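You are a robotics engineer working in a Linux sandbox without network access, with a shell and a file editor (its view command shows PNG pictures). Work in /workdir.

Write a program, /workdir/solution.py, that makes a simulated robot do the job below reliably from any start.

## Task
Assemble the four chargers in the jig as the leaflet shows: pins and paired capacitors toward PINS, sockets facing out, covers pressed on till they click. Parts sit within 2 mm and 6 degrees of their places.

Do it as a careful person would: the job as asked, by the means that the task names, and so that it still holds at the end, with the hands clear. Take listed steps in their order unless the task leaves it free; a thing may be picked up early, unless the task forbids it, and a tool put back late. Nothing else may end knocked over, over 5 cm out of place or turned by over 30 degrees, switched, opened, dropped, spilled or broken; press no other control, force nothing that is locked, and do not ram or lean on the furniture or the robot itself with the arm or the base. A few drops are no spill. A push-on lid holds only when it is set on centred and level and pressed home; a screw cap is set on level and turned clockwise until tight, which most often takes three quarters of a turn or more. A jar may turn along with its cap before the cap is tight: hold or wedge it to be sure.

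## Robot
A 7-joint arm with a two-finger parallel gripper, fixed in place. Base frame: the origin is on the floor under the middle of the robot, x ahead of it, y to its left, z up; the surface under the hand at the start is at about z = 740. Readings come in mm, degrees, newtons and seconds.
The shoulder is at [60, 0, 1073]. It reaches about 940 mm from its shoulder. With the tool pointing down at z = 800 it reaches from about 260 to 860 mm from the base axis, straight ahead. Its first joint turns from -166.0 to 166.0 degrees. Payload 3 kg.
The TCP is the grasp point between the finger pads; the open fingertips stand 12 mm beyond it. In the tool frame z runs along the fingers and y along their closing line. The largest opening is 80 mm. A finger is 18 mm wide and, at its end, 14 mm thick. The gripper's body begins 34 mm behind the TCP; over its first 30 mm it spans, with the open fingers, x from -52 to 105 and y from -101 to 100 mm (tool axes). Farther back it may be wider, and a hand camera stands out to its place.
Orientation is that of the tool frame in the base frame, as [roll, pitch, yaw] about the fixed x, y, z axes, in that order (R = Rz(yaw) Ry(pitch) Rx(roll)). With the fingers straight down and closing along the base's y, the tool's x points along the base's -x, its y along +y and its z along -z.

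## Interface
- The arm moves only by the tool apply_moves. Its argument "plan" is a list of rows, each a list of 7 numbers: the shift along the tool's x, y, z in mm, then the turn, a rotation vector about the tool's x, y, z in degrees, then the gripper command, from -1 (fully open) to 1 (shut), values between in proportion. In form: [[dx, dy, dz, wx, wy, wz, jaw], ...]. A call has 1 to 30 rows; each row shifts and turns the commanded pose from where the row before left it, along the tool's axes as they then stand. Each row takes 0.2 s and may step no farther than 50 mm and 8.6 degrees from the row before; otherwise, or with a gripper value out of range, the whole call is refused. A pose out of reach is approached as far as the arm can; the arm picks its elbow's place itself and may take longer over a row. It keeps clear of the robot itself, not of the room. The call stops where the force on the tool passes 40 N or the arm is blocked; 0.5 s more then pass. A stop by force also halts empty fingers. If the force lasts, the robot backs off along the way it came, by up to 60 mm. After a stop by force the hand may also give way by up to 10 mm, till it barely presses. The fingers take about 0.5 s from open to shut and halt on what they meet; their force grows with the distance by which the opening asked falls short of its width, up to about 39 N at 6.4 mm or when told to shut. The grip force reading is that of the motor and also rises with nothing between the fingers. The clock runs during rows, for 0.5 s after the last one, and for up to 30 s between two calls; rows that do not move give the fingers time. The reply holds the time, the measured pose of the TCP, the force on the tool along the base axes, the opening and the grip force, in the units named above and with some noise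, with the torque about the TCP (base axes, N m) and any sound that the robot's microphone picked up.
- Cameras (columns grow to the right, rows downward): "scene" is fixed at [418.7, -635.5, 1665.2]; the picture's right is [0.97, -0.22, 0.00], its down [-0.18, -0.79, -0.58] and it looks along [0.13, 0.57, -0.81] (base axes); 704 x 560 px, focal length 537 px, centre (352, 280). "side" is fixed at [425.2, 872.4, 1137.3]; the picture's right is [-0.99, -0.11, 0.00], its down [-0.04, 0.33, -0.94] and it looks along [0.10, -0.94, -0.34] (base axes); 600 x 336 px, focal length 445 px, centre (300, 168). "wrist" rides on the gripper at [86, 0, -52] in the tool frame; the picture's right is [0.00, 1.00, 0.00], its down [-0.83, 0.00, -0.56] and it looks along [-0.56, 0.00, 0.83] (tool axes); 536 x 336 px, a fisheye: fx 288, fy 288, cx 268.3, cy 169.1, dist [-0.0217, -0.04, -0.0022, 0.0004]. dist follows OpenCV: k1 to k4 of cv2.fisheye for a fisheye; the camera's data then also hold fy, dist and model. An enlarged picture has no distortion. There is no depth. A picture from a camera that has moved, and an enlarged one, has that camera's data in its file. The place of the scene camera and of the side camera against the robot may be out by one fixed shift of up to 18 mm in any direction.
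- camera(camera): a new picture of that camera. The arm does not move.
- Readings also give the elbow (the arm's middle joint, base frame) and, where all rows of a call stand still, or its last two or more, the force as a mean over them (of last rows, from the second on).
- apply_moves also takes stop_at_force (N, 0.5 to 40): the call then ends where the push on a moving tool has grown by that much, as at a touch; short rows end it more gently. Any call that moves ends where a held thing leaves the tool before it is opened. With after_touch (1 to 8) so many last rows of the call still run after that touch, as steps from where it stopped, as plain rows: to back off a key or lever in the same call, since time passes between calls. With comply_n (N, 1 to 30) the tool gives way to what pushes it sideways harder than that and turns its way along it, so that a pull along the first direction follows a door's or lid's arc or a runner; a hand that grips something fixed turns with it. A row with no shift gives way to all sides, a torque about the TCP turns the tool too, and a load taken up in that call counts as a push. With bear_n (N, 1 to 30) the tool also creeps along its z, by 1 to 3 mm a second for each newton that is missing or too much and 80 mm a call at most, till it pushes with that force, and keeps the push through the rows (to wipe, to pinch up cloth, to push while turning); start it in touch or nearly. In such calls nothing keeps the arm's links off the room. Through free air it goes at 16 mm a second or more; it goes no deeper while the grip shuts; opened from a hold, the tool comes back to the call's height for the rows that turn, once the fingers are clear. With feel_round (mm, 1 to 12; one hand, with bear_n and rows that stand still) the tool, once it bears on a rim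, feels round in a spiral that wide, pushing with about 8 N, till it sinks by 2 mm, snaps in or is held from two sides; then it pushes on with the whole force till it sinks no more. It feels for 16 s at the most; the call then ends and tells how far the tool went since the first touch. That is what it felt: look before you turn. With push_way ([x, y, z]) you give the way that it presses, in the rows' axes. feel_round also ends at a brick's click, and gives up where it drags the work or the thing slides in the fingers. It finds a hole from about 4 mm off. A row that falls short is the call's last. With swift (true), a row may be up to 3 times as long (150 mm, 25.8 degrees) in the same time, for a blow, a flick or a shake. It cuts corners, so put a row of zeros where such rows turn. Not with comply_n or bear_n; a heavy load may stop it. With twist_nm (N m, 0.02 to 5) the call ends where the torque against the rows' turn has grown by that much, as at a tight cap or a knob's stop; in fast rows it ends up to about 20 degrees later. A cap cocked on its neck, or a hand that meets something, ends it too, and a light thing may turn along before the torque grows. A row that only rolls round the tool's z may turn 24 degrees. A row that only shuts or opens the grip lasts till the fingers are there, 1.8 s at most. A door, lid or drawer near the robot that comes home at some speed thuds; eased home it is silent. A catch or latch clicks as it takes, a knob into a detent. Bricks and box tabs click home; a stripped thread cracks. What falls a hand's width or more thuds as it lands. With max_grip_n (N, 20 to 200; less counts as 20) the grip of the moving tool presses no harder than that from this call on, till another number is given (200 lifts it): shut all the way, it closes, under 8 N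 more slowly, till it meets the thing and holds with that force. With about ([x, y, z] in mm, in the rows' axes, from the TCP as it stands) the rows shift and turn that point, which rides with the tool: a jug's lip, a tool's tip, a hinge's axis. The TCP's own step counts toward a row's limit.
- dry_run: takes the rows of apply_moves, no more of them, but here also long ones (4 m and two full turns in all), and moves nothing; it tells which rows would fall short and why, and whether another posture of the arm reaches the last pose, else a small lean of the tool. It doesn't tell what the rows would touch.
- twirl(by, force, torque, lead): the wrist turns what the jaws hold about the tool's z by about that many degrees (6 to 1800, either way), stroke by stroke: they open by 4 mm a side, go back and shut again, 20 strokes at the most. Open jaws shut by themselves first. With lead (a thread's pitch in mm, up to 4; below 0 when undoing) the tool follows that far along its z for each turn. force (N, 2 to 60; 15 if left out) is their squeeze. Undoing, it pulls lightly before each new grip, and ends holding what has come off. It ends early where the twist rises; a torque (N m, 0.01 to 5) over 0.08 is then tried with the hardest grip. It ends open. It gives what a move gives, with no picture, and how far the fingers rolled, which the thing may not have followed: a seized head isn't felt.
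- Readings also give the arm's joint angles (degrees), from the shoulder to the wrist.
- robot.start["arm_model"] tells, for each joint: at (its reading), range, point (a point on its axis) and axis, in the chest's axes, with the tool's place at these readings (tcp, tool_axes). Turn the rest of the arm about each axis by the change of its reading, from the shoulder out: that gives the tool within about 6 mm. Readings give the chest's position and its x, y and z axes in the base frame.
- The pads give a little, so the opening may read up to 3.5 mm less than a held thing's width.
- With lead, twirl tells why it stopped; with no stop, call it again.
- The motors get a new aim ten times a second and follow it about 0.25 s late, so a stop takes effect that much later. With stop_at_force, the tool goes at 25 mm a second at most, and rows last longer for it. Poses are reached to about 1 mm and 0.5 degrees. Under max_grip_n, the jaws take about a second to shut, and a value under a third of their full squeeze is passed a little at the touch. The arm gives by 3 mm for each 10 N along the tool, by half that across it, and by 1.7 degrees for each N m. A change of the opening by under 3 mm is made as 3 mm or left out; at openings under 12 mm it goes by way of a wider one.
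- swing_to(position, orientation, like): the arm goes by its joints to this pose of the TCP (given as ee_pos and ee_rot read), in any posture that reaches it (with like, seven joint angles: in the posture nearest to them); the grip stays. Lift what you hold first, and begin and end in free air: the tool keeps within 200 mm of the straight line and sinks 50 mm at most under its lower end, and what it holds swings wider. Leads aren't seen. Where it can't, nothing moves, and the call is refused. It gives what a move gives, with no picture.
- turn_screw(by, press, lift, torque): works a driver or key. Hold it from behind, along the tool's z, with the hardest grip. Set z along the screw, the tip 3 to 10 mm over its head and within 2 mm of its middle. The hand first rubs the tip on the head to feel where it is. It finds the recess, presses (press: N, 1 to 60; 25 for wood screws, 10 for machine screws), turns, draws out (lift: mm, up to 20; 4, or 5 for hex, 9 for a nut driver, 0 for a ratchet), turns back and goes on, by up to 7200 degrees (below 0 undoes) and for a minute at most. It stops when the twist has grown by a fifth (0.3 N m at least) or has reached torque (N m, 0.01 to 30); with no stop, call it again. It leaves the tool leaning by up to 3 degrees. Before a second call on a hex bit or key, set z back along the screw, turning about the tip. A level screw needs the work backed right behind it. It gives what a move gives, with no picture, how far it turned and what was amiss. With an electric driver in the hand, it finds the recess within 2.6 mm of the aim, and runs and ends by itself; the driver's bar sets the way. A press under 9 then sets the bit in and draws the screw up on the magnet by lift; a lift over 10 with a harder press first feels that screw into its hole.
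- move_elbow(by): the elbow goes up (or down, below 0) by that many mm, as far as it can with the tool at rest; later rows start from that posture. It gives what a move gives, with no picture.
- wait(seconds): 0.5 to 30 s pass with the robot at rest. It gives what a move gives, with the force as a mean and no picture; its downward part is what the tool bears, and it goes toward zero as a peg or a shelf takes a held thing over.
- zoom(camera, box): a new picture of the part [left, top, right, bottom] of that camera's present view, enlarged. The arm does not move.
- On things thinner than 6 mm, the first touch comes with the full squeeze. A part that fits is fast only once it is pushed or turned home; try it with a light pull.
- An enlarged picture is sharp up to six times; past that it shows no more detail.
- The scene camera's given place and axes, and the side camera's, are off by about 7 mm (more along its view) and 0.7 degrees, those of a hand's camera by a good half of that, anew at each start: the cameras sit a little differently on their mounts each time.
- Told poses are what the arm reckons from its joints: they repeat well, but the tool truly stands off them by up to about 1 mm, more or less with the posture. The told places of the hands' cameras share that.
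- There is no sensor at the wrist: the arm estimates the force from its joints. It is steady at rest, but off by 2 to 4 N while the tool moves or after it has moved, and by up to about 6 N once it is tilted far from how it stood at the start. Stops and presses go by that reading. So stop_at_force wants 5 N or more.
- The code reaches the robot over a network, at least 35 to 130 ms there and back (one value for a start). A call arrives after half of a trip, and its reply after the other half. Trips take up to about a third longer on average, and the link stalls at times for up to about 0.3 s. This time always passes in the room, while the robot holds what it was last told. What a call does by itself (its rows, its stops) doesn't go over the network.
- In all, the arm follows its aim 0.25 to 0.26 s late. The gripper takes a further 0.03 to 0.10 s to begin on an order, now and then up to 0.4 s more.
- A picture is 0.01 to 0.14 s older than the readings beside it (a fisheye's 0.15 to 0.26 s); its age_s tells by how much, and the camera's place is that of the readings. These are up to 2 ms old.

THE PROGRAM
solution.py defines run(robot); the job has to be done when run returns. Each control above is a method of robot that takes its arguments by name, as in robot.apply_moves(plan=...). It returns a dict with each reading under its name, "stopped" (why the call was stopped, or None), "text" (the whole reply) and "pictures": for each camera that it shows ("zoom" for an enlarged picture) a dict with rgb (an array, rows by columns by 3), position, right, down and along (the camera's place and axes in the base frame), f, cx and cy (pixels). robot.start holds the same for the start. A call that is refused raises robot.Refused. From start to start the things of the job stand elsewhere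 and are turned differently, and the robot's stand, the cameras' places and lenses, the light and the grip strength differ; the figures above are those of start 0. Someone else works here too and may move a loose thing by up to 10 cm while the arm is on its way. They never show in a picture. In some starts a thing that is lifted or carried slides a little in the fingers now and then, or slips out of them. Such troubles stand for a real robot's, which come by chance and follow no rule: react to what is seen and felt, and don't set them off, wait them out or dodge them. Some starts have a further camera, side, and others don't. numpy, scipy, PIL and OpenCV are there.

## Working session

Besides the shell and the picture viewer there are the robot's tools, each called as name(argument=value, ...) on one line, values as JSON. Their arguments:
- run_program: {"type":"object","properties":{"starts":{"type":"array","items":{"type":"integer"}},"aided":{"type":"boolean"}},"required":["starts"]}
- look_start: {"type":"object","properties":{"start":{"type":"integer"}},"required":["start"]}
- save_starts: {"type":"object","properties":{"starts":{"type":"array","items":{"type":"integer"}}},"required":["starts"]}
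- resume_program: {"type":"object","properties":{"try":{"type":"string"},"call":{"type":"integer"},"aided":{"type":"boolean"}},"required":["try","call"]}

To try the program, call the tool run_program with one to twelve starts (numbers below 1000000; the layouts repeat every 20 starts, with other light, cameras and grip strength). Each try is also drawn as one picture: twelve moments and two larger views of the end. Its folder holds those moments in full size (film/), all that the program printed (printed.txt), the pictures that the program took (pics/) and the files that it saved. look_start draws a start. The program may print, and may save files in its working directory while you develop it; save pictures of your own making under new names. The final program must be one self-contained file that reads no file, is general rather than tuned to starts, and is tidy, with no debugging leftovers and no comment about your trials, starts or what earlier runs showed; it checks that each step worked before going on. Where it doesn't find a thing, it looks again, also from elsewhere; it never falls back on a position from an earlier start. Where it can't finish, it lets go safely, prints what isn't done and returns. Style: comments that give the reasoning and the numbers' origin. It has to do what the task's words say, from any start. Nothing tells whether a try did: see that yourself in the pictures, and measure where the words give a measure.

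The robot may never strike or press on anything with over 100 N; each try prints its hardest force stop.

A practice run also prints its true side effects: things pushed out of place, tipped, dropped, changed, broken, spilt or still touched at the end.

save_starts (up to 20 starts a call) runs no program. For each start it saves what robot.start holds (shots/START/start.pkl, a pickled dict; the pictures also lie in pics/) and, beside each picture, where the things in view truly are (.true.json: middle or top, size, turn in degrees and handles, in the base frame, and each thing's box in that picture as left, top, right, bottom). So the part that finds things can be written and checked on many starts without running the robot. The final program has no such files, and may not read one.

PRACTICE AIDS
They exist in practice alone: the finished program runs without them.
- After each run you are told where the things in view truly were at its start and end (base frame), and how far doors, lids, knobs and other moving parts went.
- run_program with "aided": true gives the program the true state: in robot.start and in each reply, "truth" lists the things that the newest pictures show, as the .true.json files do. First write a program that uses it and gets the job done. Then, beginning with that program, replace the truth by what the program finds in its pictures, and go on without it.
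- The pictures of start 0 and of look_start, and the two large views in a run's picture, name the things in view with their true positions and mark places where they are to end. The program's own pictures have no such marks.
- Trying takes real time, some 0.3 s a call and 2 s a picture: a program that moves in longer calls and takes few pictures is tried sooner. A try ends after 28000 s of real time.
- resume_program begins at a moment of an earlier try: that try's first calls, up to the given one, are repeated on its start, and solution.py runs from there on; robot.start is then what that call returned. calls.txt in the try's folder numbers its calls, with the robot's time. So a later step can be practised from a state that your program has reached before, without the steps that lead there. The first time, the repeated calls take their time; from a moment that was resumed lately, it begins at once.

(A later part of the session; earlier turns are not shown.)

```bash
cd /workdir/dev; cat p3_fit.py p4_arm.py
```

```text
# ---------------------------------------------------------------------------
# Pictures, and fitting a shape's edges to them
# ---------------------------------------------------------------------------

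class View:
    """An enlarged (so undistorted) picture with the pose of its camera."""

    def __init__(self, picture, mount, hand):
        self.rgb = np.ascontiguousarray(picture["rgb"])
        self.hand = hand                                                  # the fingers, which hide things
        self.f = picture["f"]
        self.centre = np.array([picture["cx"], picture["cy"]]) - 0.5      # as an array index
        u, _, v = np.linalg.svd(np.column_stack([picture[k] for k in ("right", "down", "along")]))
        self.told = pose(picture["position"], u @ v)
        self.frame = self.told @ mount
        self.soft = cv2.GaussianBlur(self.rgb.astype(np.float32), (0, 0), 0.8)

    @property
    def place(self):
        return self.frame[:3, 3]

    def project(self, points):
        local = carry(inv(self.frame), points)
        return self.centre + self.f * local[..., :2] / np.maximum(local[..., 2:], 1e-3)

    def rays(self, pixels):
        xy = (np.asarray(pixels, float) - self.centre) / self.f
        return unit(np.concatenate([xy, np.ones_like(xy[..., :1])], axis=-1) @ self.frame[:3, :3].T)

    def on_level(self, pixels, z):
        rays = self.rays(pixels)
        return self.place + rays * (z - self.place[2]) / np.minimum(rays[..., 2:], -1e-3)

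    def holds(self, pixels, margin=2):
        size = np.array(self.rgb.shape[1::-1])
        return ((pixels > margin) & (pixels < size - 1 - margin)).all(axis=-1)

    def pick(self, image, pixels):
        """The image's values at a two-dimensional array of pixels."""
        return cv2.remap(image, pixels.astype(np.float32), None, cv2.INTER_LINEAR, borderMode=cv2.BORDER_REPLICATE)

    def grain(self, point):
        """Millimetres to a pixel at this point."""
        return carry(inv(self.frame), point)[2] / self.f


def visible_edges(view, shape, frame, others, ground, spacing):
    """The shape's edge points that this view should show, as indices into shape.samples(spacing).

    Rays just left and right of a point tell whether it is hidden, and whether depth, slope or
    material changes there at all. Also gives the direction across each edge and the colour step.
    """
    points, along, _ = shape.samples(spacing)
    points, along = carry(frame, points), along @ frame[:3, :3].T
    index = np.flatnonzero(view.holds(view.project(points), 4))
    sight = points[index] - view.place
    distance = np.linalg.norm(sight, axis=1)
    across = np.cross(along[index], sight / distance[:, None])
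    oblique = np.linalg.norm(across, axis=1) > 0.3
    across = unit(across)
    bodies = [(shape, frame), view.hand, *others]
    (d0, n0, t0), (d1, n1, t1) = [cast(bodies, view.place, unit(sight + s * across)) for s in (-0.08, 0.08)]
    t0[np.isinf(d0)], t1[np.isinf(d1)] = ground, ground
    d0, d1 = np.minimum(d0, 1e4), np.minimum(d1, 1e4)
    step = np.nan_to_num(t1 - t0)
    coloured = np.linalg.norm(step, axis=1) > 45
    real = coloured | (abs(d0 - d1) > 1.5) | ((n0 * n1).sum(1) < 0.8)
    keep = oblique & real & (abs(np.minimum(d0, d1) - distance) < 0.6)
    return index[keep], across[keep], (unit(step) * coloured[:, None])[keep]


class Edges:
    """For each visible edge point of a shape, the strongest colour steps found across it."""

    def __init__(self, view, shape, frame, others, ground, reach):
        self.view = view
        self.grain = grain = view.grain(carry(frame, shape.middle))
        self.spacing = max(1.5, 7 * grain)
        self.index, self.across, step = visible_edges(view, shape, frame, others, ground, self.spacing)
        points, along, length = [a[self.index] for a in shape.samples(self.spacing)]
        self.points = carry(frame, points)
        self.offset, self.strength = np.zeros((2, len(points), 4))
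        if not len(points):
            return
        pace = 0.7 * grain
        offsets = np.arange(-int(reach / pace) - 3, int(reach / pace) + 4) * pace
        line = self.points[:, None] + offsets[:, None] * self.across[:, None]
        sideways = (along @ frame[:3, :3].T * length[:, None])[:, None]
        profile = np.mean([view.pick(view.soft, view.project(line + s * sideways))
                           for s in (-0.36, -0.18, 0, 0.18, 0.36)], axis=0)
        slope = np.gradient(profile, axis=1) / 0.7
        signed = np.maximum(0, np.einsum("nkc,nc->nk", slope, step))
        rise = np.where(step.any(1)[:, None], signed, np.linalg.norm(slope, axis=2))
        before, here, after = rise[:, :-2], rise[:, 1:-1], rise[:, 2:]
        # Steps between dark faces are small, so each is weighed against the brightness around it.
        peaks = np.where((here > before) & (here >= after), here, 0) * 8 / np.sqrt(profile[:, 1:-1].mean(2) + 4)
        exact = offsets[1:-1] + pace * (after - before) / (2 * np.maximum(2 * here - before - after, 1e-6))
        best = np.argsort(-peaks, axis=1)[:, :4]
        height = np.take_along_axis(peaks, best, 1)
        self.offset = np.where(height > 0, np.take_along_axis(exact, best, 1), 0)
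        # Steps under about 4 levels a pixel may be grain or soft shadow; faint neighbours of a strong
        # step count for less.
        self.strength = height ** 2 / (height ** 2 + 16) * np.sqrt(height / (height[:, :1] + 1e-6))

    def slopes(self, frame):
        """How far each point moves across its edge for each of the six changes of nudge() to frame."""
        arm = np.cross(self.points - frame[:3, 3], self.across) * math.pi / 180
        return np.hstack([self.across @ frame[:3, :3], arm @ frame[:3, :3]])


SCATTER = np.random.default_rng(0).normal(size=(1500, 6))


def agreement(miss, strength, width):
    return strength * np.exp(-0.5 * (miss / width) ** 2)


def settle(slopes, offset, strength, change, prior, spread, widths):
    """Least squares on the nearest steps, with an ever narrower tolerance and a pull to the prior."""
    rows = np.arange(len(slopes))
    for width in widths:
        score = agreement(offset - (slopes @ change)[:, None], strength, width)
        nearest = score.argmax(1)
        # Neighbouring points share their errors, so each counts as if it were 0.5 mm off.
        weight = score[rows, nearest] / 0.5 ** 2
        normal = slopes.T @ (slopes * weight[:, None]) + np.diag(1 / spread ** 2)
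        change = np.linalg.solve(normal, slopes.T @ (weight * offset[rows, nearest]) + prior / spread ** 2)
    return change


# support: the share of the expected edges that the pictures show. evidence: the length of those found
# less that of those missed, which lets a shape with more edges win over a plainer one that also fits.
Match = collections.namedtuple("Match", "frame support evidence")


def fit(views, shape, frame, spread, others=(), ground=ANY):
    """The pose near frame at which the shape's edges lie best on the pictures' edges.

    spread: how far off frame may be, along and about its own axes.
    """
    spread = np.array(spread, float)
    first = frame
    lever = np.r_[1, 1, 1, np.full(3, math.radians(1) * shape.radius * 0.7)]
    for stage in range(3):
        reach = min(7.0, 1.0 + 1.6 * norm(spread * lever)) if stage == 0 else 1.3
        found = [Edges(view, shape, frame, others, ground, reach) for view in views]
        slopes = np.concatenate([e.slopes(frame) for e in found])
        if len(slopes) < 12:
            return Match(frame, 0.0, 0.0)
        offset = np.concatenate([e.offset for e in found])
        strength = np.concatenate([e.strength for e in found])
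        fine = max(0.15, 0.8 * min(e.grain for e in found))
        back = inv(frame) @ first
        prior = np.r_[back[:3, 3], turn_of(back)]
        starts, width = np.zeros((1, 6)), 2.5 * fine
        if stage == 0:
            # Many starts keep the fit off the wrong one of two parallel edges.
            width = max(width, 0.3 * (spread * lever).max())
            some = slice(None, None, 1 + len(slopes) // 250)
            miss = offset[some][None] - (SCATTER * spread @ slopes[some].T)[..., None]
            ranks = np.argsort(-agreement(miss, strength[some], width).max(2).sum(1))
            starts = np.vstack([starts, SCATTER[ranks[:10]] * spread])
        ends = [settle(slopes, offset, strength, s, prior, spread, np.geomspace(width, fine, 8)) for s in starts]
        scores = [agreement(offset - (slopes @ e)[:, None], strength, 2 * fine).max(1).mean() for e in ends]
        change, support = ends[int(np.argmax(scores))], max(scores)
        frame = frame @ nudge(change)
    length = sum(len(e.points) * e.spacing for e in found) / len(views)
    return Match(frame, float(support), float((support - 0.43) * length))


# ---------------------------------------------------------------------------
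# The arm
# ---------------------------------------------------------------------------

class Trouble(Exception):
    """A step went wrong."""


def told_pose(reply):
    return pose(reply["ee_pos"], Rotation.from_euler("xyz", reply["ee_rot"], degrees=True).as_matrix())


def raised(frame, by):
    return flat(0, 0, by) @ frame


class Arm:
    """Moves the tool through poses in the base frame, and takes pictures with its camera."""

    def __init__(self, robot):
        self.robot = robot
        self.reply = robot.start
        self.tool = told_pose(self.reply)       # as measured
        self.aim = self.tool                    # as commanded
        self.opening = 80.0
        self.lens = robot.start["pictures"]["wrist"]
        axes = np.column_stack([self.lens[k] for k in ("right", "down", "along")])
        self.eye = inv(self.tool) @ pose(self.lens["position"], axes)
        self.mount = np.eye(4)                  # the camera's true pose against its told one
        self.shoulder = np.add(robot.start["chest position"], robot.start["arm_model"]["point"][1])
        self.sounds = ""

    @property
    def width(self):
        return self.reply["width"]

    def bearing(self, place):
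        return math.degrees(math.atan2(place[1] - self.shoulder[1], place[0] - self.shoulder[0]))

    def split(self, frame):
        """A tool pose as bearing, distance and height from the shoulder, then lean and heading from there.

        The last joint lets the heading run from 119 degrees right of the arm's bearing to 209 left
        of it. Counting it within that range makes every turn go the way that the joint allows.
        """
        bearing = self.bearing(frame[:3, 3])
        local = flat(0, 0, 0, -bearing) @ pose(-self.shoulder) @ frame
        axis = np.cross((0, 0, -1), local[:3, 2])
        lean = unit(axis) * math.degrees(math.atan2(norm(axis), -local[2, 2]))
        heading = 45 + wrap(yaw_of(turn(-lean) @ local[:3, :3]) + 180 - 45)
        return np.array([bearing, local[0, 3], local[2, 3], lean[0], lean[1], heading])

    def join(self, numbers):
        bearing, distance, height, sideways, inward, heading = numbers
        return (flat(*self.shoulder, bearing) @ pose((distance, 0, height), turn((sideways, inward, 0)))
                @ hand_pose((0, 0, 0), heading))

    def path(self, start, end, step):
        """Poses from start to end, in an arc round the robot and at most 7.5 degrees apart."""
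        a, b = self.split(start), self.split(end)
        change = b - a
        length = norm((math.radians(change[0]) * max(a[1], b[1]), change[1], change[2]))
        count = max(1, math.ceil(max(length / step, (norm(change[3:5]) + abs(change[5] + change[0])) / 7.5)))
        return [self.join(a + change * k / count) for k in range(1, count + 1)]

    def strain(self, frame):
        """A price for how near a tool pose is to what the arm cannot do; from 100 on it cannot.

        From the arm's model: the wrist is 207 mm behind the TCP and 88 mm off the tool's axis, upper
        arm and forearm are 327 and 393 mm, and the forearm's axis dips 12 degrees under its chord.
        """
        axis = frame[:3, 2]
        flange = frame[:3, 3] - 207 * axis - self.shoulder
        wrist = flange - 88 * unit(flange - (flange @ axis) * axis)
        stretch = norm(wrist)
        corner = math.acos(np.clip((393 ** 2 + stretch ** 2 - 327 ** 2) / (2 * 393 * stretch), -1, 1))
        dip = -math.asin(wrist[2] / stretch) + corner + math.radians(12)
        forearm = np.r_[unit(wrist[:2]) * math.cos(dip), -math.sin(dip)]
        # With the tool in line with the forearm the wrist loses an axis.
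        bend = math.degrees(math.acos(np.clip(forearm @ axis, -1, 1)))
        heading = self.split(frame)[5]
        return (np.interp(stretch, (200, 235, 695, 708, 714, 718), (100, 0, 0, 4, 14, 100))
                + np.interp(bend, (0, 8, 16, 25), (40, 14, 3, 0))
                + np.interp(heading, (-119, -112, -95, 185, 202, 209), (100, 8, 0, 0, 8, 100)))

    def note(self, reply):
        self.reply, self.tool = reply, told_pose(reply)
        self.sounds += str(reply.get("heard", ""))

    def move(self, *targets, step=40.0, opening=None, rest=0, **options):
        """Goes through the targets and stays for rest rows. Tells whether it got there unstopped."""
        if opening is not None:
            self.opening = opening
        poses = [self.aim]
        for target in targets:
            poses += self.path(poses[-1], target, step)
        poses += [poses[-1]] * rest
        for first in range(1, len(poses), 30):
            rows = []
            for goal in poses[first:first + 30]:
                # The robot rounds each row, so what is rounded off here is made up in the next.
                change = inv(self.aim) @ goal
                row = np.r_[change[:3, 3].round(1), turn_of(change).round(2)]
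                self.aim = self.aim @ nudge(row)
                rows.append(row.tolist() + [1 - self.opening / 40])
            self.note(self.robot.apply_moves(plan=rows, **options))
            if self.reply["stopped"] or "out of reach" in self.reply["text"]:
                self.aim = self.tool
                return False
        return True

    def go(self, *targets, **options):
        """A move through free air, where nothing should stop it."""
        if not self.move(*targets, **options):
            raise Trouble("the arm was stopped: %s" % (self.reply["stopped"] or "out of reach"))
        # Friction accounts for 1 mm between aim and tool; more than that is a slip in the reckoning.
        if norm(self.tool[:3, 3] - self.aim[:3, 3]) > 2 or norm(turn_of(inv(self.aim) @ self.tool)) > 0.8:
            self.aim = self.tool

    def raise_elbow(self):
        """Near the last joint's ends the arm swings its elbow aside and leaves it there, which shifts its reach."""
        if abs(self.reply["joint angles"][2]) > 25:
            self.note(self.robot.move_elbow(by=200))
            self.aim = self.tool

    def set_opening(self, opening):
        self.move(opening=opening, rest=3)

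    def steer(self, home, heights):
        """Comes down over home by these heights, and gives the aim that brings the tool to home itself.

        Friction in the joints leaves the tool up to 1 mm off its aim. Taking out 0.6 of that at each
        height closes in on the line without hunting round it.
        """
        aim = home
        for height in heights:
            self.go(raised(aim, height), step=15, rest=1)
            shift = raised(home, height)[:3, 3] - self.tool[:3, 3]
            twist = turn_of(home @ inv(self.tool))
            aim = pose(aim[:3, 3] + 0.6 * shift * (abs(shift) > 0.2), turn(0.6 * twist * (abs(twist) > 0.15)) @ aim[:3, :3])
        return aim

    def viewing(self, point, heading, tilt, distance):
        """The tool's pose at which the camera looks straight at the point from this distance."""
        camera = hand_pose((0, 0, 0), heading, tilt) @ self.eye
        return hand_pose(point - camera[:3, 3] - distance * camera[:3, 2], heading, tilt)

    def lookout(self, bearing, distance, z, heading, tilt):
        """The tool's pose with the camera at this place round the shoulder; heading counts from the bearing."""
        return self.viewing(carry(flat(*self.shoulder[:2], z, bearing), (distance, 0, 0)), bearing + heading, tilt, 0)

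    def fisheye(self, points):
        """Where points fall in the hand camera's plain picture."""
        local = carry(inv(self.tool @ self.eye @ self.mount), points)
        angle = np.arctan2(np.linalg.norm(local[:, :2], axis=1), local[:, 2])
        bent = angle * (1 + sum(k * angle ** (2 * n + 2) for n, k in enumerate(self.lens["dist"])))
        return (self.lens["cx"], self.lens["cy"]) + unit(local[:, :2]) * bent[:, None] * self.lens["f"]

    def look(self, points):
        """An enlarged picture of the part of the hand camera's view that holds these points."""
        pixels = self.fisheye(np.asarray(points, float))
        size = np.array(self.lens["rgb"].shape[1::-1])
        low = np.clip(pixels.min(0), 0, size - 60)
        return self.zoom(*low, *np.clip(pixels.max(0), low + 60, size))

    def zoom(self, *corners):
        reply = self.robot.zoom(camera="wrist", box=[int(v) for v in corners])
        return View(reply["pictures"]["zoom"], self.mount, (fingers(self.width), self.tool))


def box_round(shape, frame, margin):
    low, high = shape.low - (margin, margin, 0), shape.high + (margin, margin, 0)
    return carry(frame, list(itertools.product(*zip(low, high))))
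```

```bash
cd /workdir/dev; cat p5_calib.py p6_survey.py p7_plan.py
```

```text
def calibrate(views, jig, rise):
    """Finds the jig's pose and the camera's seat on its mount from views of the jig from all round.

    rise: how far off the jig's height may be.
    """
    mount = inv(views[0].told) @ views[0].frame
    for reach in (6.0, 4.0, 2.0, 1.2, 1.2):
        found = [Edges(view, JIG, jig, (), BLUE, reach) for view in views]
        # Unknowns: the jig, the mount, and a small shift per view for the arm's own error.
        slopes = [np.hstack([e.slopes(jig), -e.slopes(e.view.frame)]
                            + [e.slopes(jig)[:, [0, 1, 5]] * (e is other) for other in found]) for e in found]
        spread = np.r_[5, 5, rise, 1e-4, 1e-4, 2, 4, 4, 4, 0.5, 0.5, 0.5, np.tile((0.1, 0.1, 0.04), len(views))]
        prior = np.zeros(len(spread))
        prior[6:12] = -np.r_[mount[:3, 3], turn_of(mount)]
        change = settle(np.concatenate(slopes), np.concatenate([e.offset for e in found]),
                        np.concatenate([e.strength for e in found]), np.zeros(len(spread)), prior, spread,
                        np.geomspace(reach / 2, reach / 5, 6))
        jig, mount = jig @ nudge(change[:6]), mount @ nudge(change[6:12])
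        for view in views:
            view.frame = view.told @ mount
    return jig, mount, float(np.mean([agreement(e.offset, e.strength, 0.7).max(1).mean() for e in found]))


# ---------------------------------------------------------------------------
# Finding things on the table
# ---------------------------------------------------------------------------

class Sheet:
    """A level grid of square cells round a frame: columns along its x, rows along its y."""

    def __init__(self, frame, low, high, cell):
        self.frame, self.cell = frame @ flat(*low, 0), cell
        self.size = tuple(int((b - a) / cell) + 1 for a, b in zip(low, high))

    def blank(self, value=0.0):
        return np.full(self.size[::-1], value, np.float32)

    def cells(self, points):
        return carry(inv(self.frame), points)[..., :2] / self.cell

    def place(self, cell):
        return carry(self.frame, (cell[0] * self.cell, cell[1] * self.cell, 0))

    def plan(self, *bodies):
        """The outline from above of each solid of these bodies, in cells."""
        return [self.cells(carry(frame, corners)) for shape, frame in bodies for corners in shape.corners]

    def lay(self, view, image, height=0.0):
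        """An image of the view as it falls on the grid at this height over it, and 0 where it ends."""
        lens = np.array([[view.f, 0, view.centre[0]], [0, view.f, view.centre[1]], [0, 0, 1]])
        plane = (inv(view.frame) @ raised(self.frame, height))[:3, [0, 1, 3]] * (self.cell, self.cell, 1)
        return cv2.warpPerspective(image, lens @ plane, self.size, flags=cv2.INTER_LINEAR | cv2.WARP_INVERSE_MAP)


def paint(image, outlines, value=1.0):
    """Fills the convex hull of each set of pixels."""
    for pixels in filter(len, outlines):
        cv2.fillConvexPoly(image, cv2.convexHull(np.round(pixels * 16).astype(np.int32)), value, shift=4)
    return image


def spot_jig(view, level_z):
    """Where the pattern of the jig's orange guides matches a wide view best, and how well (-1 to 1)."""
    redness = (view.soft[..., 0] - view.soft[..., 2]) / (view.soft.sum(2) + 30)
    small = Sheet(np.eye(4), (-81, -171), (93, 171), 3.0)
    pattern = small.blank(-0.6)
    paint(pattern, [small.cells(JIG.corners[-1])], 0.0)
    paint(pattern, [small.cells(corners) for corners in JIG.corners[:-1]], 1.0)
    pattern = cv2.GaussianBlur(pattern, (0, 0), 1)
    best = (-1.0, None)
    middle = view.on_level(np.array(view.rgb.shape[1::-1]) / 2, level_z)
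    for yaw in range(0, 360, 2):
        sheet = Sheet(flat(*middle, yaw), (-540, -540), (540, 540), 3.0)
        laid = cv2.GaussianBlur(sheet.lay(view, redness, 3), (0, 0), 1)
        laid[::2] += 0.02                   # faint stripes, or the match would be undefined on blank ground
        _, score, _, corner = cv2.minMaxLoc(cv2.matchTemplate(laid, pattern, cv2.TM_CCOEFF_NORMED))
        if score > best[0]:
            best = score, flat(*sheet.place(corner), yaw) @ inv(small.frame)
    return best


def table_colour(views, jig):
    """The middling colour of a band round the jig, most of which is bare table."""
    band = carry(jig, [(x, y, -PLATE) for x in range(-160, 171, 10) for y in range(-250, 251, 10)
                       if abs(x) > 100 or abs(y) > 180])
    pixels = [view.project(band) for view in views]
    return np.median(np.vstack([v.pick(v.soft, p[None])[0][v.holds(p)] for v, p in zip(views, pixels)]), axis=0)


# Images of 0 and 1: not hidden by the fingers; covered by a thing; bare table; white; the pink pad.
Masks = collections.namedtuple("Masks", "seen thing bare white pink")


def masks(view, table):
    """Sorts a view's pixels by their colour against the table's, which takes out the light and the camera."""
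    red, green, blue = np.moveaxis(view.soft / table, 2, 0).astype(np.float32) + 1e-3
    warmth = red / blue
    # White, black and card are all greyer than the blue table, by 1.5 and more. Upright black faces
    # mirror its blue, but are half as bright as the table beside them, while shadows are soft.
    plain = ((abs(warmth - 1) < 0.2) & (blue > 0.4)).astype(np.float32)
    beside = cv2.blur(plain * blue, (61, 61)) / (cv2.blur(plain, (61, 61)) + 1e-3)
    thing = ((warmth > 1.3) | (blue < 0.65 * beside) | (blue < 0.25)).astype(np.uint8)
    gaps, _ = ndimage.label(thing == 0)
    thing[np.bincount(gaps.ravel())[gaps] < 400] = 1            # blue ports and capacitors
    # Of the pale things, white has 1.45 times as much red as green and the pad 1.9 times.
    pale = (warmth > 1.5) & (warmth < 3) & (blue > 0.7)
    shape, tool = view.hand
    seen = paint(np.ones_like(plain), [view.project(carry(tool, np.vstack(shape.corners)))], 0.0)
    seen = cv2.erode(seen, np.ones((9, 9)))
    return Masks(seen, seen * thing, seen * (1 - thing) * (warmth > 0.75),
                 seen * pale * (red < 1.67 * green), seen * pale * (red > 1.67 * green))


def likely_places(sheet, covered, shape, rest):
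    """Poses at which the shape's plan is covered and a band round it is bare, each with its score."""
    reach = 2 * int(shape.radius / 2 + 5)
    small = Sheet(np.eye(4), (-reach, -reach), (reach, reach), sheet.cell)
    plan = paint(small.blank(), small.plan((shape, rest @ pose(-shape.middle))))
    centred = pose(-small.place(ndimage.center_of_mass(plan)[::-1]) - carry(rest, shape.middle) * (1, 1, 0)) @ rest
    size = [fft.next_fast_len(n + len(plan)) for n in covered.shape]
    spectrum = fft.rfft2(covered, size)
    best, turned = sheet.blank(-1), sheet.blank()
    for yaw in range(0, 360, 6):
        plan = paint(small.blank(), small.plan((shape, flat(0, 0, 0, yaw) @ centred)))
        band = cv2.dilate(plan, np.ones((7, 7))) - cv2.dilate(plan, np.ones((3, 3)))
        score = fft.irfft2(spectrum * fft.rfft2((plan / plan.sum() - band / band.sum())[::-1, ::-1], size), size)
        score = score[len(plan) // 2:, len(plan) // 2:][:len(best), :best.shape[1]]
        turned[score > best] = yaw
        best = np.maximum(best, score)
    places = []
    while best.max() > 0.55:
        _, score, _, cell = cv2.minMaxLoc(best)
        places.append((score, flat(*sheet.place(cell), yaw_of(sheet.frame) + turned[cell[::-1]]), centred))
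        cv2.circle(best, cell, int(0.4 * reach), -1, -1)
    return places


def best_views(views, point, count):
    """The closest views that show the point with room round it and clear of the fingers."""
    def shows(view):
        fingertips = view.project(carry(view.hand[1], (0, 0, FINGERTIP)))
        pixel = view.project(point)
        return view.holds(pixel, 30) and (abs(pixel[0] - fingertips[0]) > 80 or pixel[1] < fingertips[1] - 50)

    return sorted(filter(shows, views), key=lambda view: norm(view.place - point))[:count]


def port_outward(views, frame):
    """Above 0 if a socket block at this pose shows its blue port toward -x and its gold strips toward +x."""
    total = 0.0
    for view, face in itertools.product(views, (-1, 1)):
        facing = face * unit(carry(inv(frame), view.place))[0]
        if facing > 0.25:
            # On the face: the port's tongue, the two strips, and plain plastic.
            spots = [[(-2, 10), (2, 10), (0, 9), (0, 10.5)], [(-8, 5), (8, 5), (-8, 9), (8, 9)],
                     [(-13, 8), (13, 8), (-13, 5), (13, 5)]]
            colours = view.pick(view.soft, view.project(carry(frame, np.insert(spots, 0, 0, axis=2) + (6.4 * face, 0, 0))))
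            tongue, strips, plain = ((colours[..., 2] - colours[..., 0]) / (colours.sum(2) + 20)).mean(1)
            total -= face * facing * (tongue + strips - 2 * plain)
    return total


def right_way_round(kind, views, frame):
    """Edges do not tell a socket block's two faces apart, but their colours do."""
    return frame @ flat(0, 0, 0, 180) if kind.role == "socket" and port_outward(views, frame) < 0 else frame


class Survey:
    """What views from all round tell about the table: its parts, its bare places, and all else on it."""

    def __init__(self, views, jig, wanted):
        self.views, self.table = views, table_colour(views, jig)
        # The sheet covers what the arm can reach on the jig's side.
        self.sheet = sheet = Sheet(jig @ flat(0, 0, -PLATE), (-330, -700), (480, 700), 2.0)
        self.masks = Masks(*zip(*[masks(view, self.table) for view in views]))
        self.count = self.votes(self.masks.seen, 3) + 1e-3
        # A cell is covered if nearly all views agree; beside a thing, some see the table.
        self.covered = np.clip((self.votes(self.masks.thing, 3) / self.count - 0.6) / 0.3, 0, 1)
        self.parts = self.recognise(collections.Counter(wanted))
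        known = cv2.dilate(paint(sheet.blank(), sheet.plan((JIG, jig), *[p.body for p in self.parts])), np.ones((11, 11)))
        self.top = np.maximum(known, self.votes(self.masks.bare, 0)) > 0.5          # where there is table
        # What no view shows counts as taken, but for the strip at the robot's own foot.
        unseen = (self.count < 0.5) & (np.arange(sheet.size[0]) * sheet.cell > 150)
        other = (self.covered > 0.5) & (known == 0) | unseen
        self.fixtures = self.heights(cv2.morphologyEx(other.astype(np.float32), cv2.MORPH_OPEN, np.ones((3, 3))))

    def votes(self, images, height):
        return sum(self.sheet.lay(view, image, height) for view, image in zip(self.views, images))

    def heights(self, footprints):
        """How high the things that are not parts may stand."""
        # Each reaches at most to where some view looks past it onto the table or the low pad, and
        # none but the leaflet is taller than the bins' 120 mm.
        clear = [cv2.erode(seen - thing + pink * thing, np.ones((5, 5))) for seen, thing, _, _, pink in zip(*self.masks)]
        heights = self.sheet.blank(124)
        for height in (110, 80, 60, 45, 30, 18):
            heights[self.votes(clear, height) > 0.9] = height
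        # The pad's tallest component stands 40 mm high.
        heights[paint(self.sheet.blank(), [self.largest(self.masks.pink, footprints)]) * heights > 45] = 45
        # The leaflet leans back from its foot, rising 1.22 mm for each mm.
        paper = cv2.dilate(paint(self.sheet.blank(), [self.largest(self.masks.white, footprints)]), np.ones((9, 1)))
        rows = paper.any(1)
        foot = ndimage.minimum_filter1d(np.where(rows, paper.argmax(1), paper.shape[1]), 31)
        behind = (np.arange(paper.shape[1]) - foot[:, None]) * self.sheet.cell
        heights = np.where(rows[:, None] & (behind > -6), 1.25 * (behind + 6), heights).astype(np.float32)
        # The bins' rims overhang their feet by 9 mm.
        heights *= footprints
        return np.maximum(heights, cv2.dilate(heights * (heights == 124), np.ones((9, 9))))

    def largest(self, images, footprints):
        """The cells of the largest patch that most views show in this colour, if it is over 10 cm square."""
        patches, _ = ndimage.label((self.votes(images, 3) / self.count > 0.5) * footprints)
        sizes = np.bincount(patches.ravel(), footprints.ravel() * (patches.ravel() > 0))
        return np.argwhere((patches == sizes.argmax()) & (sizes.max() > 2500))[:, ::-1]

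    def recognise(self, wanted):
        """Tries each kind wherever its plan matches, and keeps those that the edges bear out best."""
        sheet = self.sheet
        blues = [seen * view.soft[..., 2] / np.float32(self.table[2]) for view, seen in zip(self.views, self.masks.seen)]
        brightness = cv2.blur(self.votes(blues, 12) / (self.votes(self.masks.seen, 12) + 1e-3), (5, 5))
        guesses = [(kind, *place) for kind in wanted for place in likely_places(sheet, self.covered, kind.shape, np.eye(4))]
        tried = []
        for kind, score, spot, centred in guesses:
            rival = max(s for _, s, other, _ in guesses if norm(other[:2, 3] - spot[:2, 3]) < 20)
            column, row = np.round(sheet.cells(spot[:3, 3])).astype(int)
            near = best_views(self.views, spot[:3, 3], 4)
            if near and score > rival - 0.2 and kind.brightness[0] < brightness[row, column] < kind.brightness[1]:
                for flip in (0, 180) if kind.role in ("board", "pins") else (0,):
                    match = fit(near, kind.shape, spot @ flat(0, 0, 0, flip) @ centred, (2, 2, 1, 0.01, 0.01, 3), (), BLUE)
                    if match.support > 0.45:
                        # A plan that matches 0.1 better is worth 20 mm of edges.
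                        tried.append((match.evidence + 200 * score, kind, right_way_round(kind, near, match.frame)))
        parts, taken = [], sheet.blank()
        for _, kind, frame in sorted(tried, key=lambda t: -t[0]):
            plan = paint(sheet.blank(), sheet.plan((kind.shape, frame)))
            if wanted[kind] and (plan * taken).sum() < 0.2 * plan.sum():
                parts.append(Part(kind, frame))
                wanted[kind] -= 1
                taken += plan
        return parts


# ---------------------------------------------------------------------------
# Room to move in, and grasps
# ---------------------------------------------------------------------------

class Ground:
    """The heights of everything on the table, for telling how much room there is round a point."""

    LEVELS = np.array([0.5, 4, 7, 9.5, 11.5, 14, 16.5, 19, 22, 24.5, 28, 32, 35, 40, 45, 50, 55, 60, 70, 80, 95,
                       110, 124, 150, 180, 220])

    def __init__(self, survey, bodies):
        self.sheet = sheet = survey.sheet
        self.table = sheet.frame[2, 3]
        solids = [carry(frame, corners) for shape, frame in bodies for corners in shape.corners]
        heights = sheet.blank()
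        for corners in sorted(solids, key=lambda c: c[:, 2].max()):
            paint(heights, [sheet.cells(corners)], corners[:, 2].max() - self.table)
        heights = np.maximum(heights, survey.fixtures)

        def distance(inside):
            return cv2.distanceTransform(inside.astype(np.uint8), cv2.DIST_L2, 5).clip(0, 200) * sheet.cell

        self.gaps = np.array([distance(heights <= level) - distance(heights > level) for level in self.LEVELS])

    def gap(self, points):
        """How far each point is, sideways, from anything that stands higher; below 0 inside it."""
        layer = np.searchsorted(self.LEVELS, points[:, 2] - self.table, "right") - 1
        cells = self.sheet.cells(points)
        gaps = ndimage.map_coordinates(self.gaps, [layer, cells[:, 1], cells[:, 0]], order=1, mode="nearest")
        return np.where(layer < 0, -30, gaps)

    def crowding(self, tool, points):
        """A price for too little room: 3 mm are wanted round the fingers and 8 round the rest."""
        tips, body = self.gap(carry(tool, points[0])).min(), self.gap(carry(raised(tool, -6), points[1])).min()
        return np.interp(tips, (-6, 0, 1, 3), (100, 25, 8, 0)) + np.interp(body, (-80, 0, 8), (90, 12, 0))


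Grasp = collections.namedtuple("Grasp", "cost tool opening handle side slew pitch roll")

RESTING = 12.0      # the price of setting a part down once more to take it anew


def grasp_pose(handle, side, slew, pitch, roll, opening):
    """The tool on a handle, in the part's frame: the pads' lowest corner over its middle."""
    tool = hand_pose((0, 0, 0), handle.angle + side + slew, pitch, roll)
    corner = carry(tool, (-9 * np.clip(pitch / 25, -1, 1), 0, FINGERTIP))
    lowest = carry(tool, rect(-9, 9, -opening / 2 - 14, opening / 2 + 14, FINGERTIP))[:, 2].min()
    return pose((handle.x - corner[0], handle.y - corner[1], handle.tips - lowest)) @ tool


@functools.lru_cache(maxsize=None)
def grasp_choices(kind):
    """Every way to take a kind of part, cheapest first.

    A lean about the closing line (pitch) leaves the pads flat on the part. With slew the part turns
    into the jaws as they shut, and with roll it tips into them, so both are kept for need.
    """
    choices = []
    for handle, side, slew, pitch, roll, spare in itertools.product(
            kind.handles, (0, 180), (0, 10, -10, 20, -20, 30, -30), range(-48, 49, 4), (0, 5, -5, 10, -10), (7, 3.5)):
        across = handle.width / math.cos(math.radians(slew)) + 18 * math.tan(math.radians(abs(slew)))
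        opening = across + 2 * spare
        overlap = handle.top - handle.tips - (handle.width + 14 + spare) * math.sin(math.radians(abs(roll)))
        if opening > 80 or overlap < (4.5 + abs(pitch) / 10 if handle is kind.handles[0] else 2.5 + abs(pitch) / 16):
            continue
        ready = handle is kind.handles[0] and slew == roll == 0 and abs(pitch) <= 12
        cost = (RESTING * (not ready) + handle.cost + 0.12 * abs(pitch) + 0.01 * slew ** 2 + 0.2 * abs(slew)
                + 0.8 * abs(roll) + (7 - spare) / 2)
        choices.append((cost, opening, handle, side, slew, pitch, roll))
    return sorted(choices, key=lambda choice: choice[0])


def plan_grasp(arm, ground, part, extra):
    """The cheapest grasp, counting the arm's strain, lack of room and extra(tool, handle, side)."""
    best = None
    for cost, opening, *way in grasp_choices(part.kind):
        if cost >= (best.cost if best else 100):
            break
        tool = part.frame @ grasp_pose(*way, opening)
        cost += arm.strain(tool) + extra(tool, *way[:2])
        if cost < (best.cost if best else 100):
            cost += ground.crowding(tool, hand_points(opening))
            if cost < (best.cost if best else 100):
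                best = Grasp(cost, tool, opening, *way)
    return best


def underside(shape):
    """Points under the box round a shape, 15 mm apart at most."""
    xs, ys = [np.linspace(a, b, 2 + int((b - a) / 15)) for a, b in zip(shape.low[:2], shape.high[:2])]
    return np.array([(x, y, shape.low[2]) for x in xs for y in ys])


def plan_route(arm, ground, points, start, end):
    """Poses from over start to over end, for a hand whose outline is these points in the tool frame.

    The way is as low as 12 mm of room allows, so that a part that slips has not far to fall. Near
    tall things or at full stretch it leads by way of places nearer the robot, where the hand can turn.
    """
    def over(frame, height):
        return raised(frame, max(0, ground.table + height - carry(frame, points)[:, 2].min()))

    def drawn_in(frame, distance, lean, height):
        numbers = arm.split(frame)
        numbers[1] = min(numbers[1], distance)
        numbers[3:5] *= lean
        return over(arm.join(numbers), height)

    best = (np.inf, None)
    ways = itertools.product((33, 48, 62, 90, 140, 200), (900, 720, 640, 540), (1, 0))
    for cost, height, distance, lean in sorted((h / 15 + (900 - d) / 150 + 1 - l, h, d, l) for h, d, l in ways):
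        if cost >= best[0]:
            break
        route = [over(start, height), drawn_in(start, distance, lean, height),
                 drawn_in(end, distance, lean, height), over(end, height)]
        poses = [p for a, b in zip(route, route[1:]) for p in arm.path(a, b, 15)]
        room = np.array([ground.gap(carry(raised(p, -12), points)).min() for p in poses])
        cost += np.interp(room, (-20, 0, 12), (100, 10, 0)).sum() / 3 + max(map(arm.strain, poses))
        if cost < best[0]:
            best = cost, route
    return best[1]


def plan_place(arm, ground, top, held):
    """A pose on the table for the held part, with room for this grip and for one on its first handle."""
    kind, sheet = held.kind, ground.sheet
    room = np.minimum(ground.gaps[0], cv2.distanceTransform(top.astype(np.uint8), cv2.DIST_L2, 5) * sheet.cell)
    room -= kind.shape.radius
    opening = kind.handles[0].width + 14
    retakes = [grasp_pose(kind.handles[0], side, 0, 0, 0, opening) for side in (0, 180)]
    spots = []
    for row, column in itertools.product(range(0, room.shape[0], 8), range(0, room.shape[1], 8)):
        spot = sheet.place((column, row))
        # 30 mm round the part let the fingers down; it is kept off the ends of the arm's reach.
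        cost = (np.interp(room[row, column], (0, 15, 30), (200, 15, 0)) + norm(spot[:2] - arm.tool[:2, 3]) / 100
                + np.interp(norm(spot[:2] - arm.shoulder[:2]), (280, 380, 660, 760), (100, 0, 0, 100)))
        spots.append((cost, spot))
    best = (np.inf, None)
    for cost, spot in sorted(spots, key=lambda s: s[0])[:60]:
        for yaw in range(0, 360, 20) if cost < best[0] else ():
            place = flat(*spot, yaw) @ pose(-kind.shape.middle * (1, 1, 0))
            tool = place @ inv(held.frame)
            total = (cost + arm.strain(tool) + ground.crowding(tool, hand_points(arm.width + 8))
                     + abs(arm.split(tool)[5] - arm.split(arm.tool)[5]) / 100
                     + min(arm.strain(place @ g) + ground.crowding(place @ g, hand_points(opening)) for g in retakes))
            if total < best[0]:
                best = total, place
    return best[1]
```

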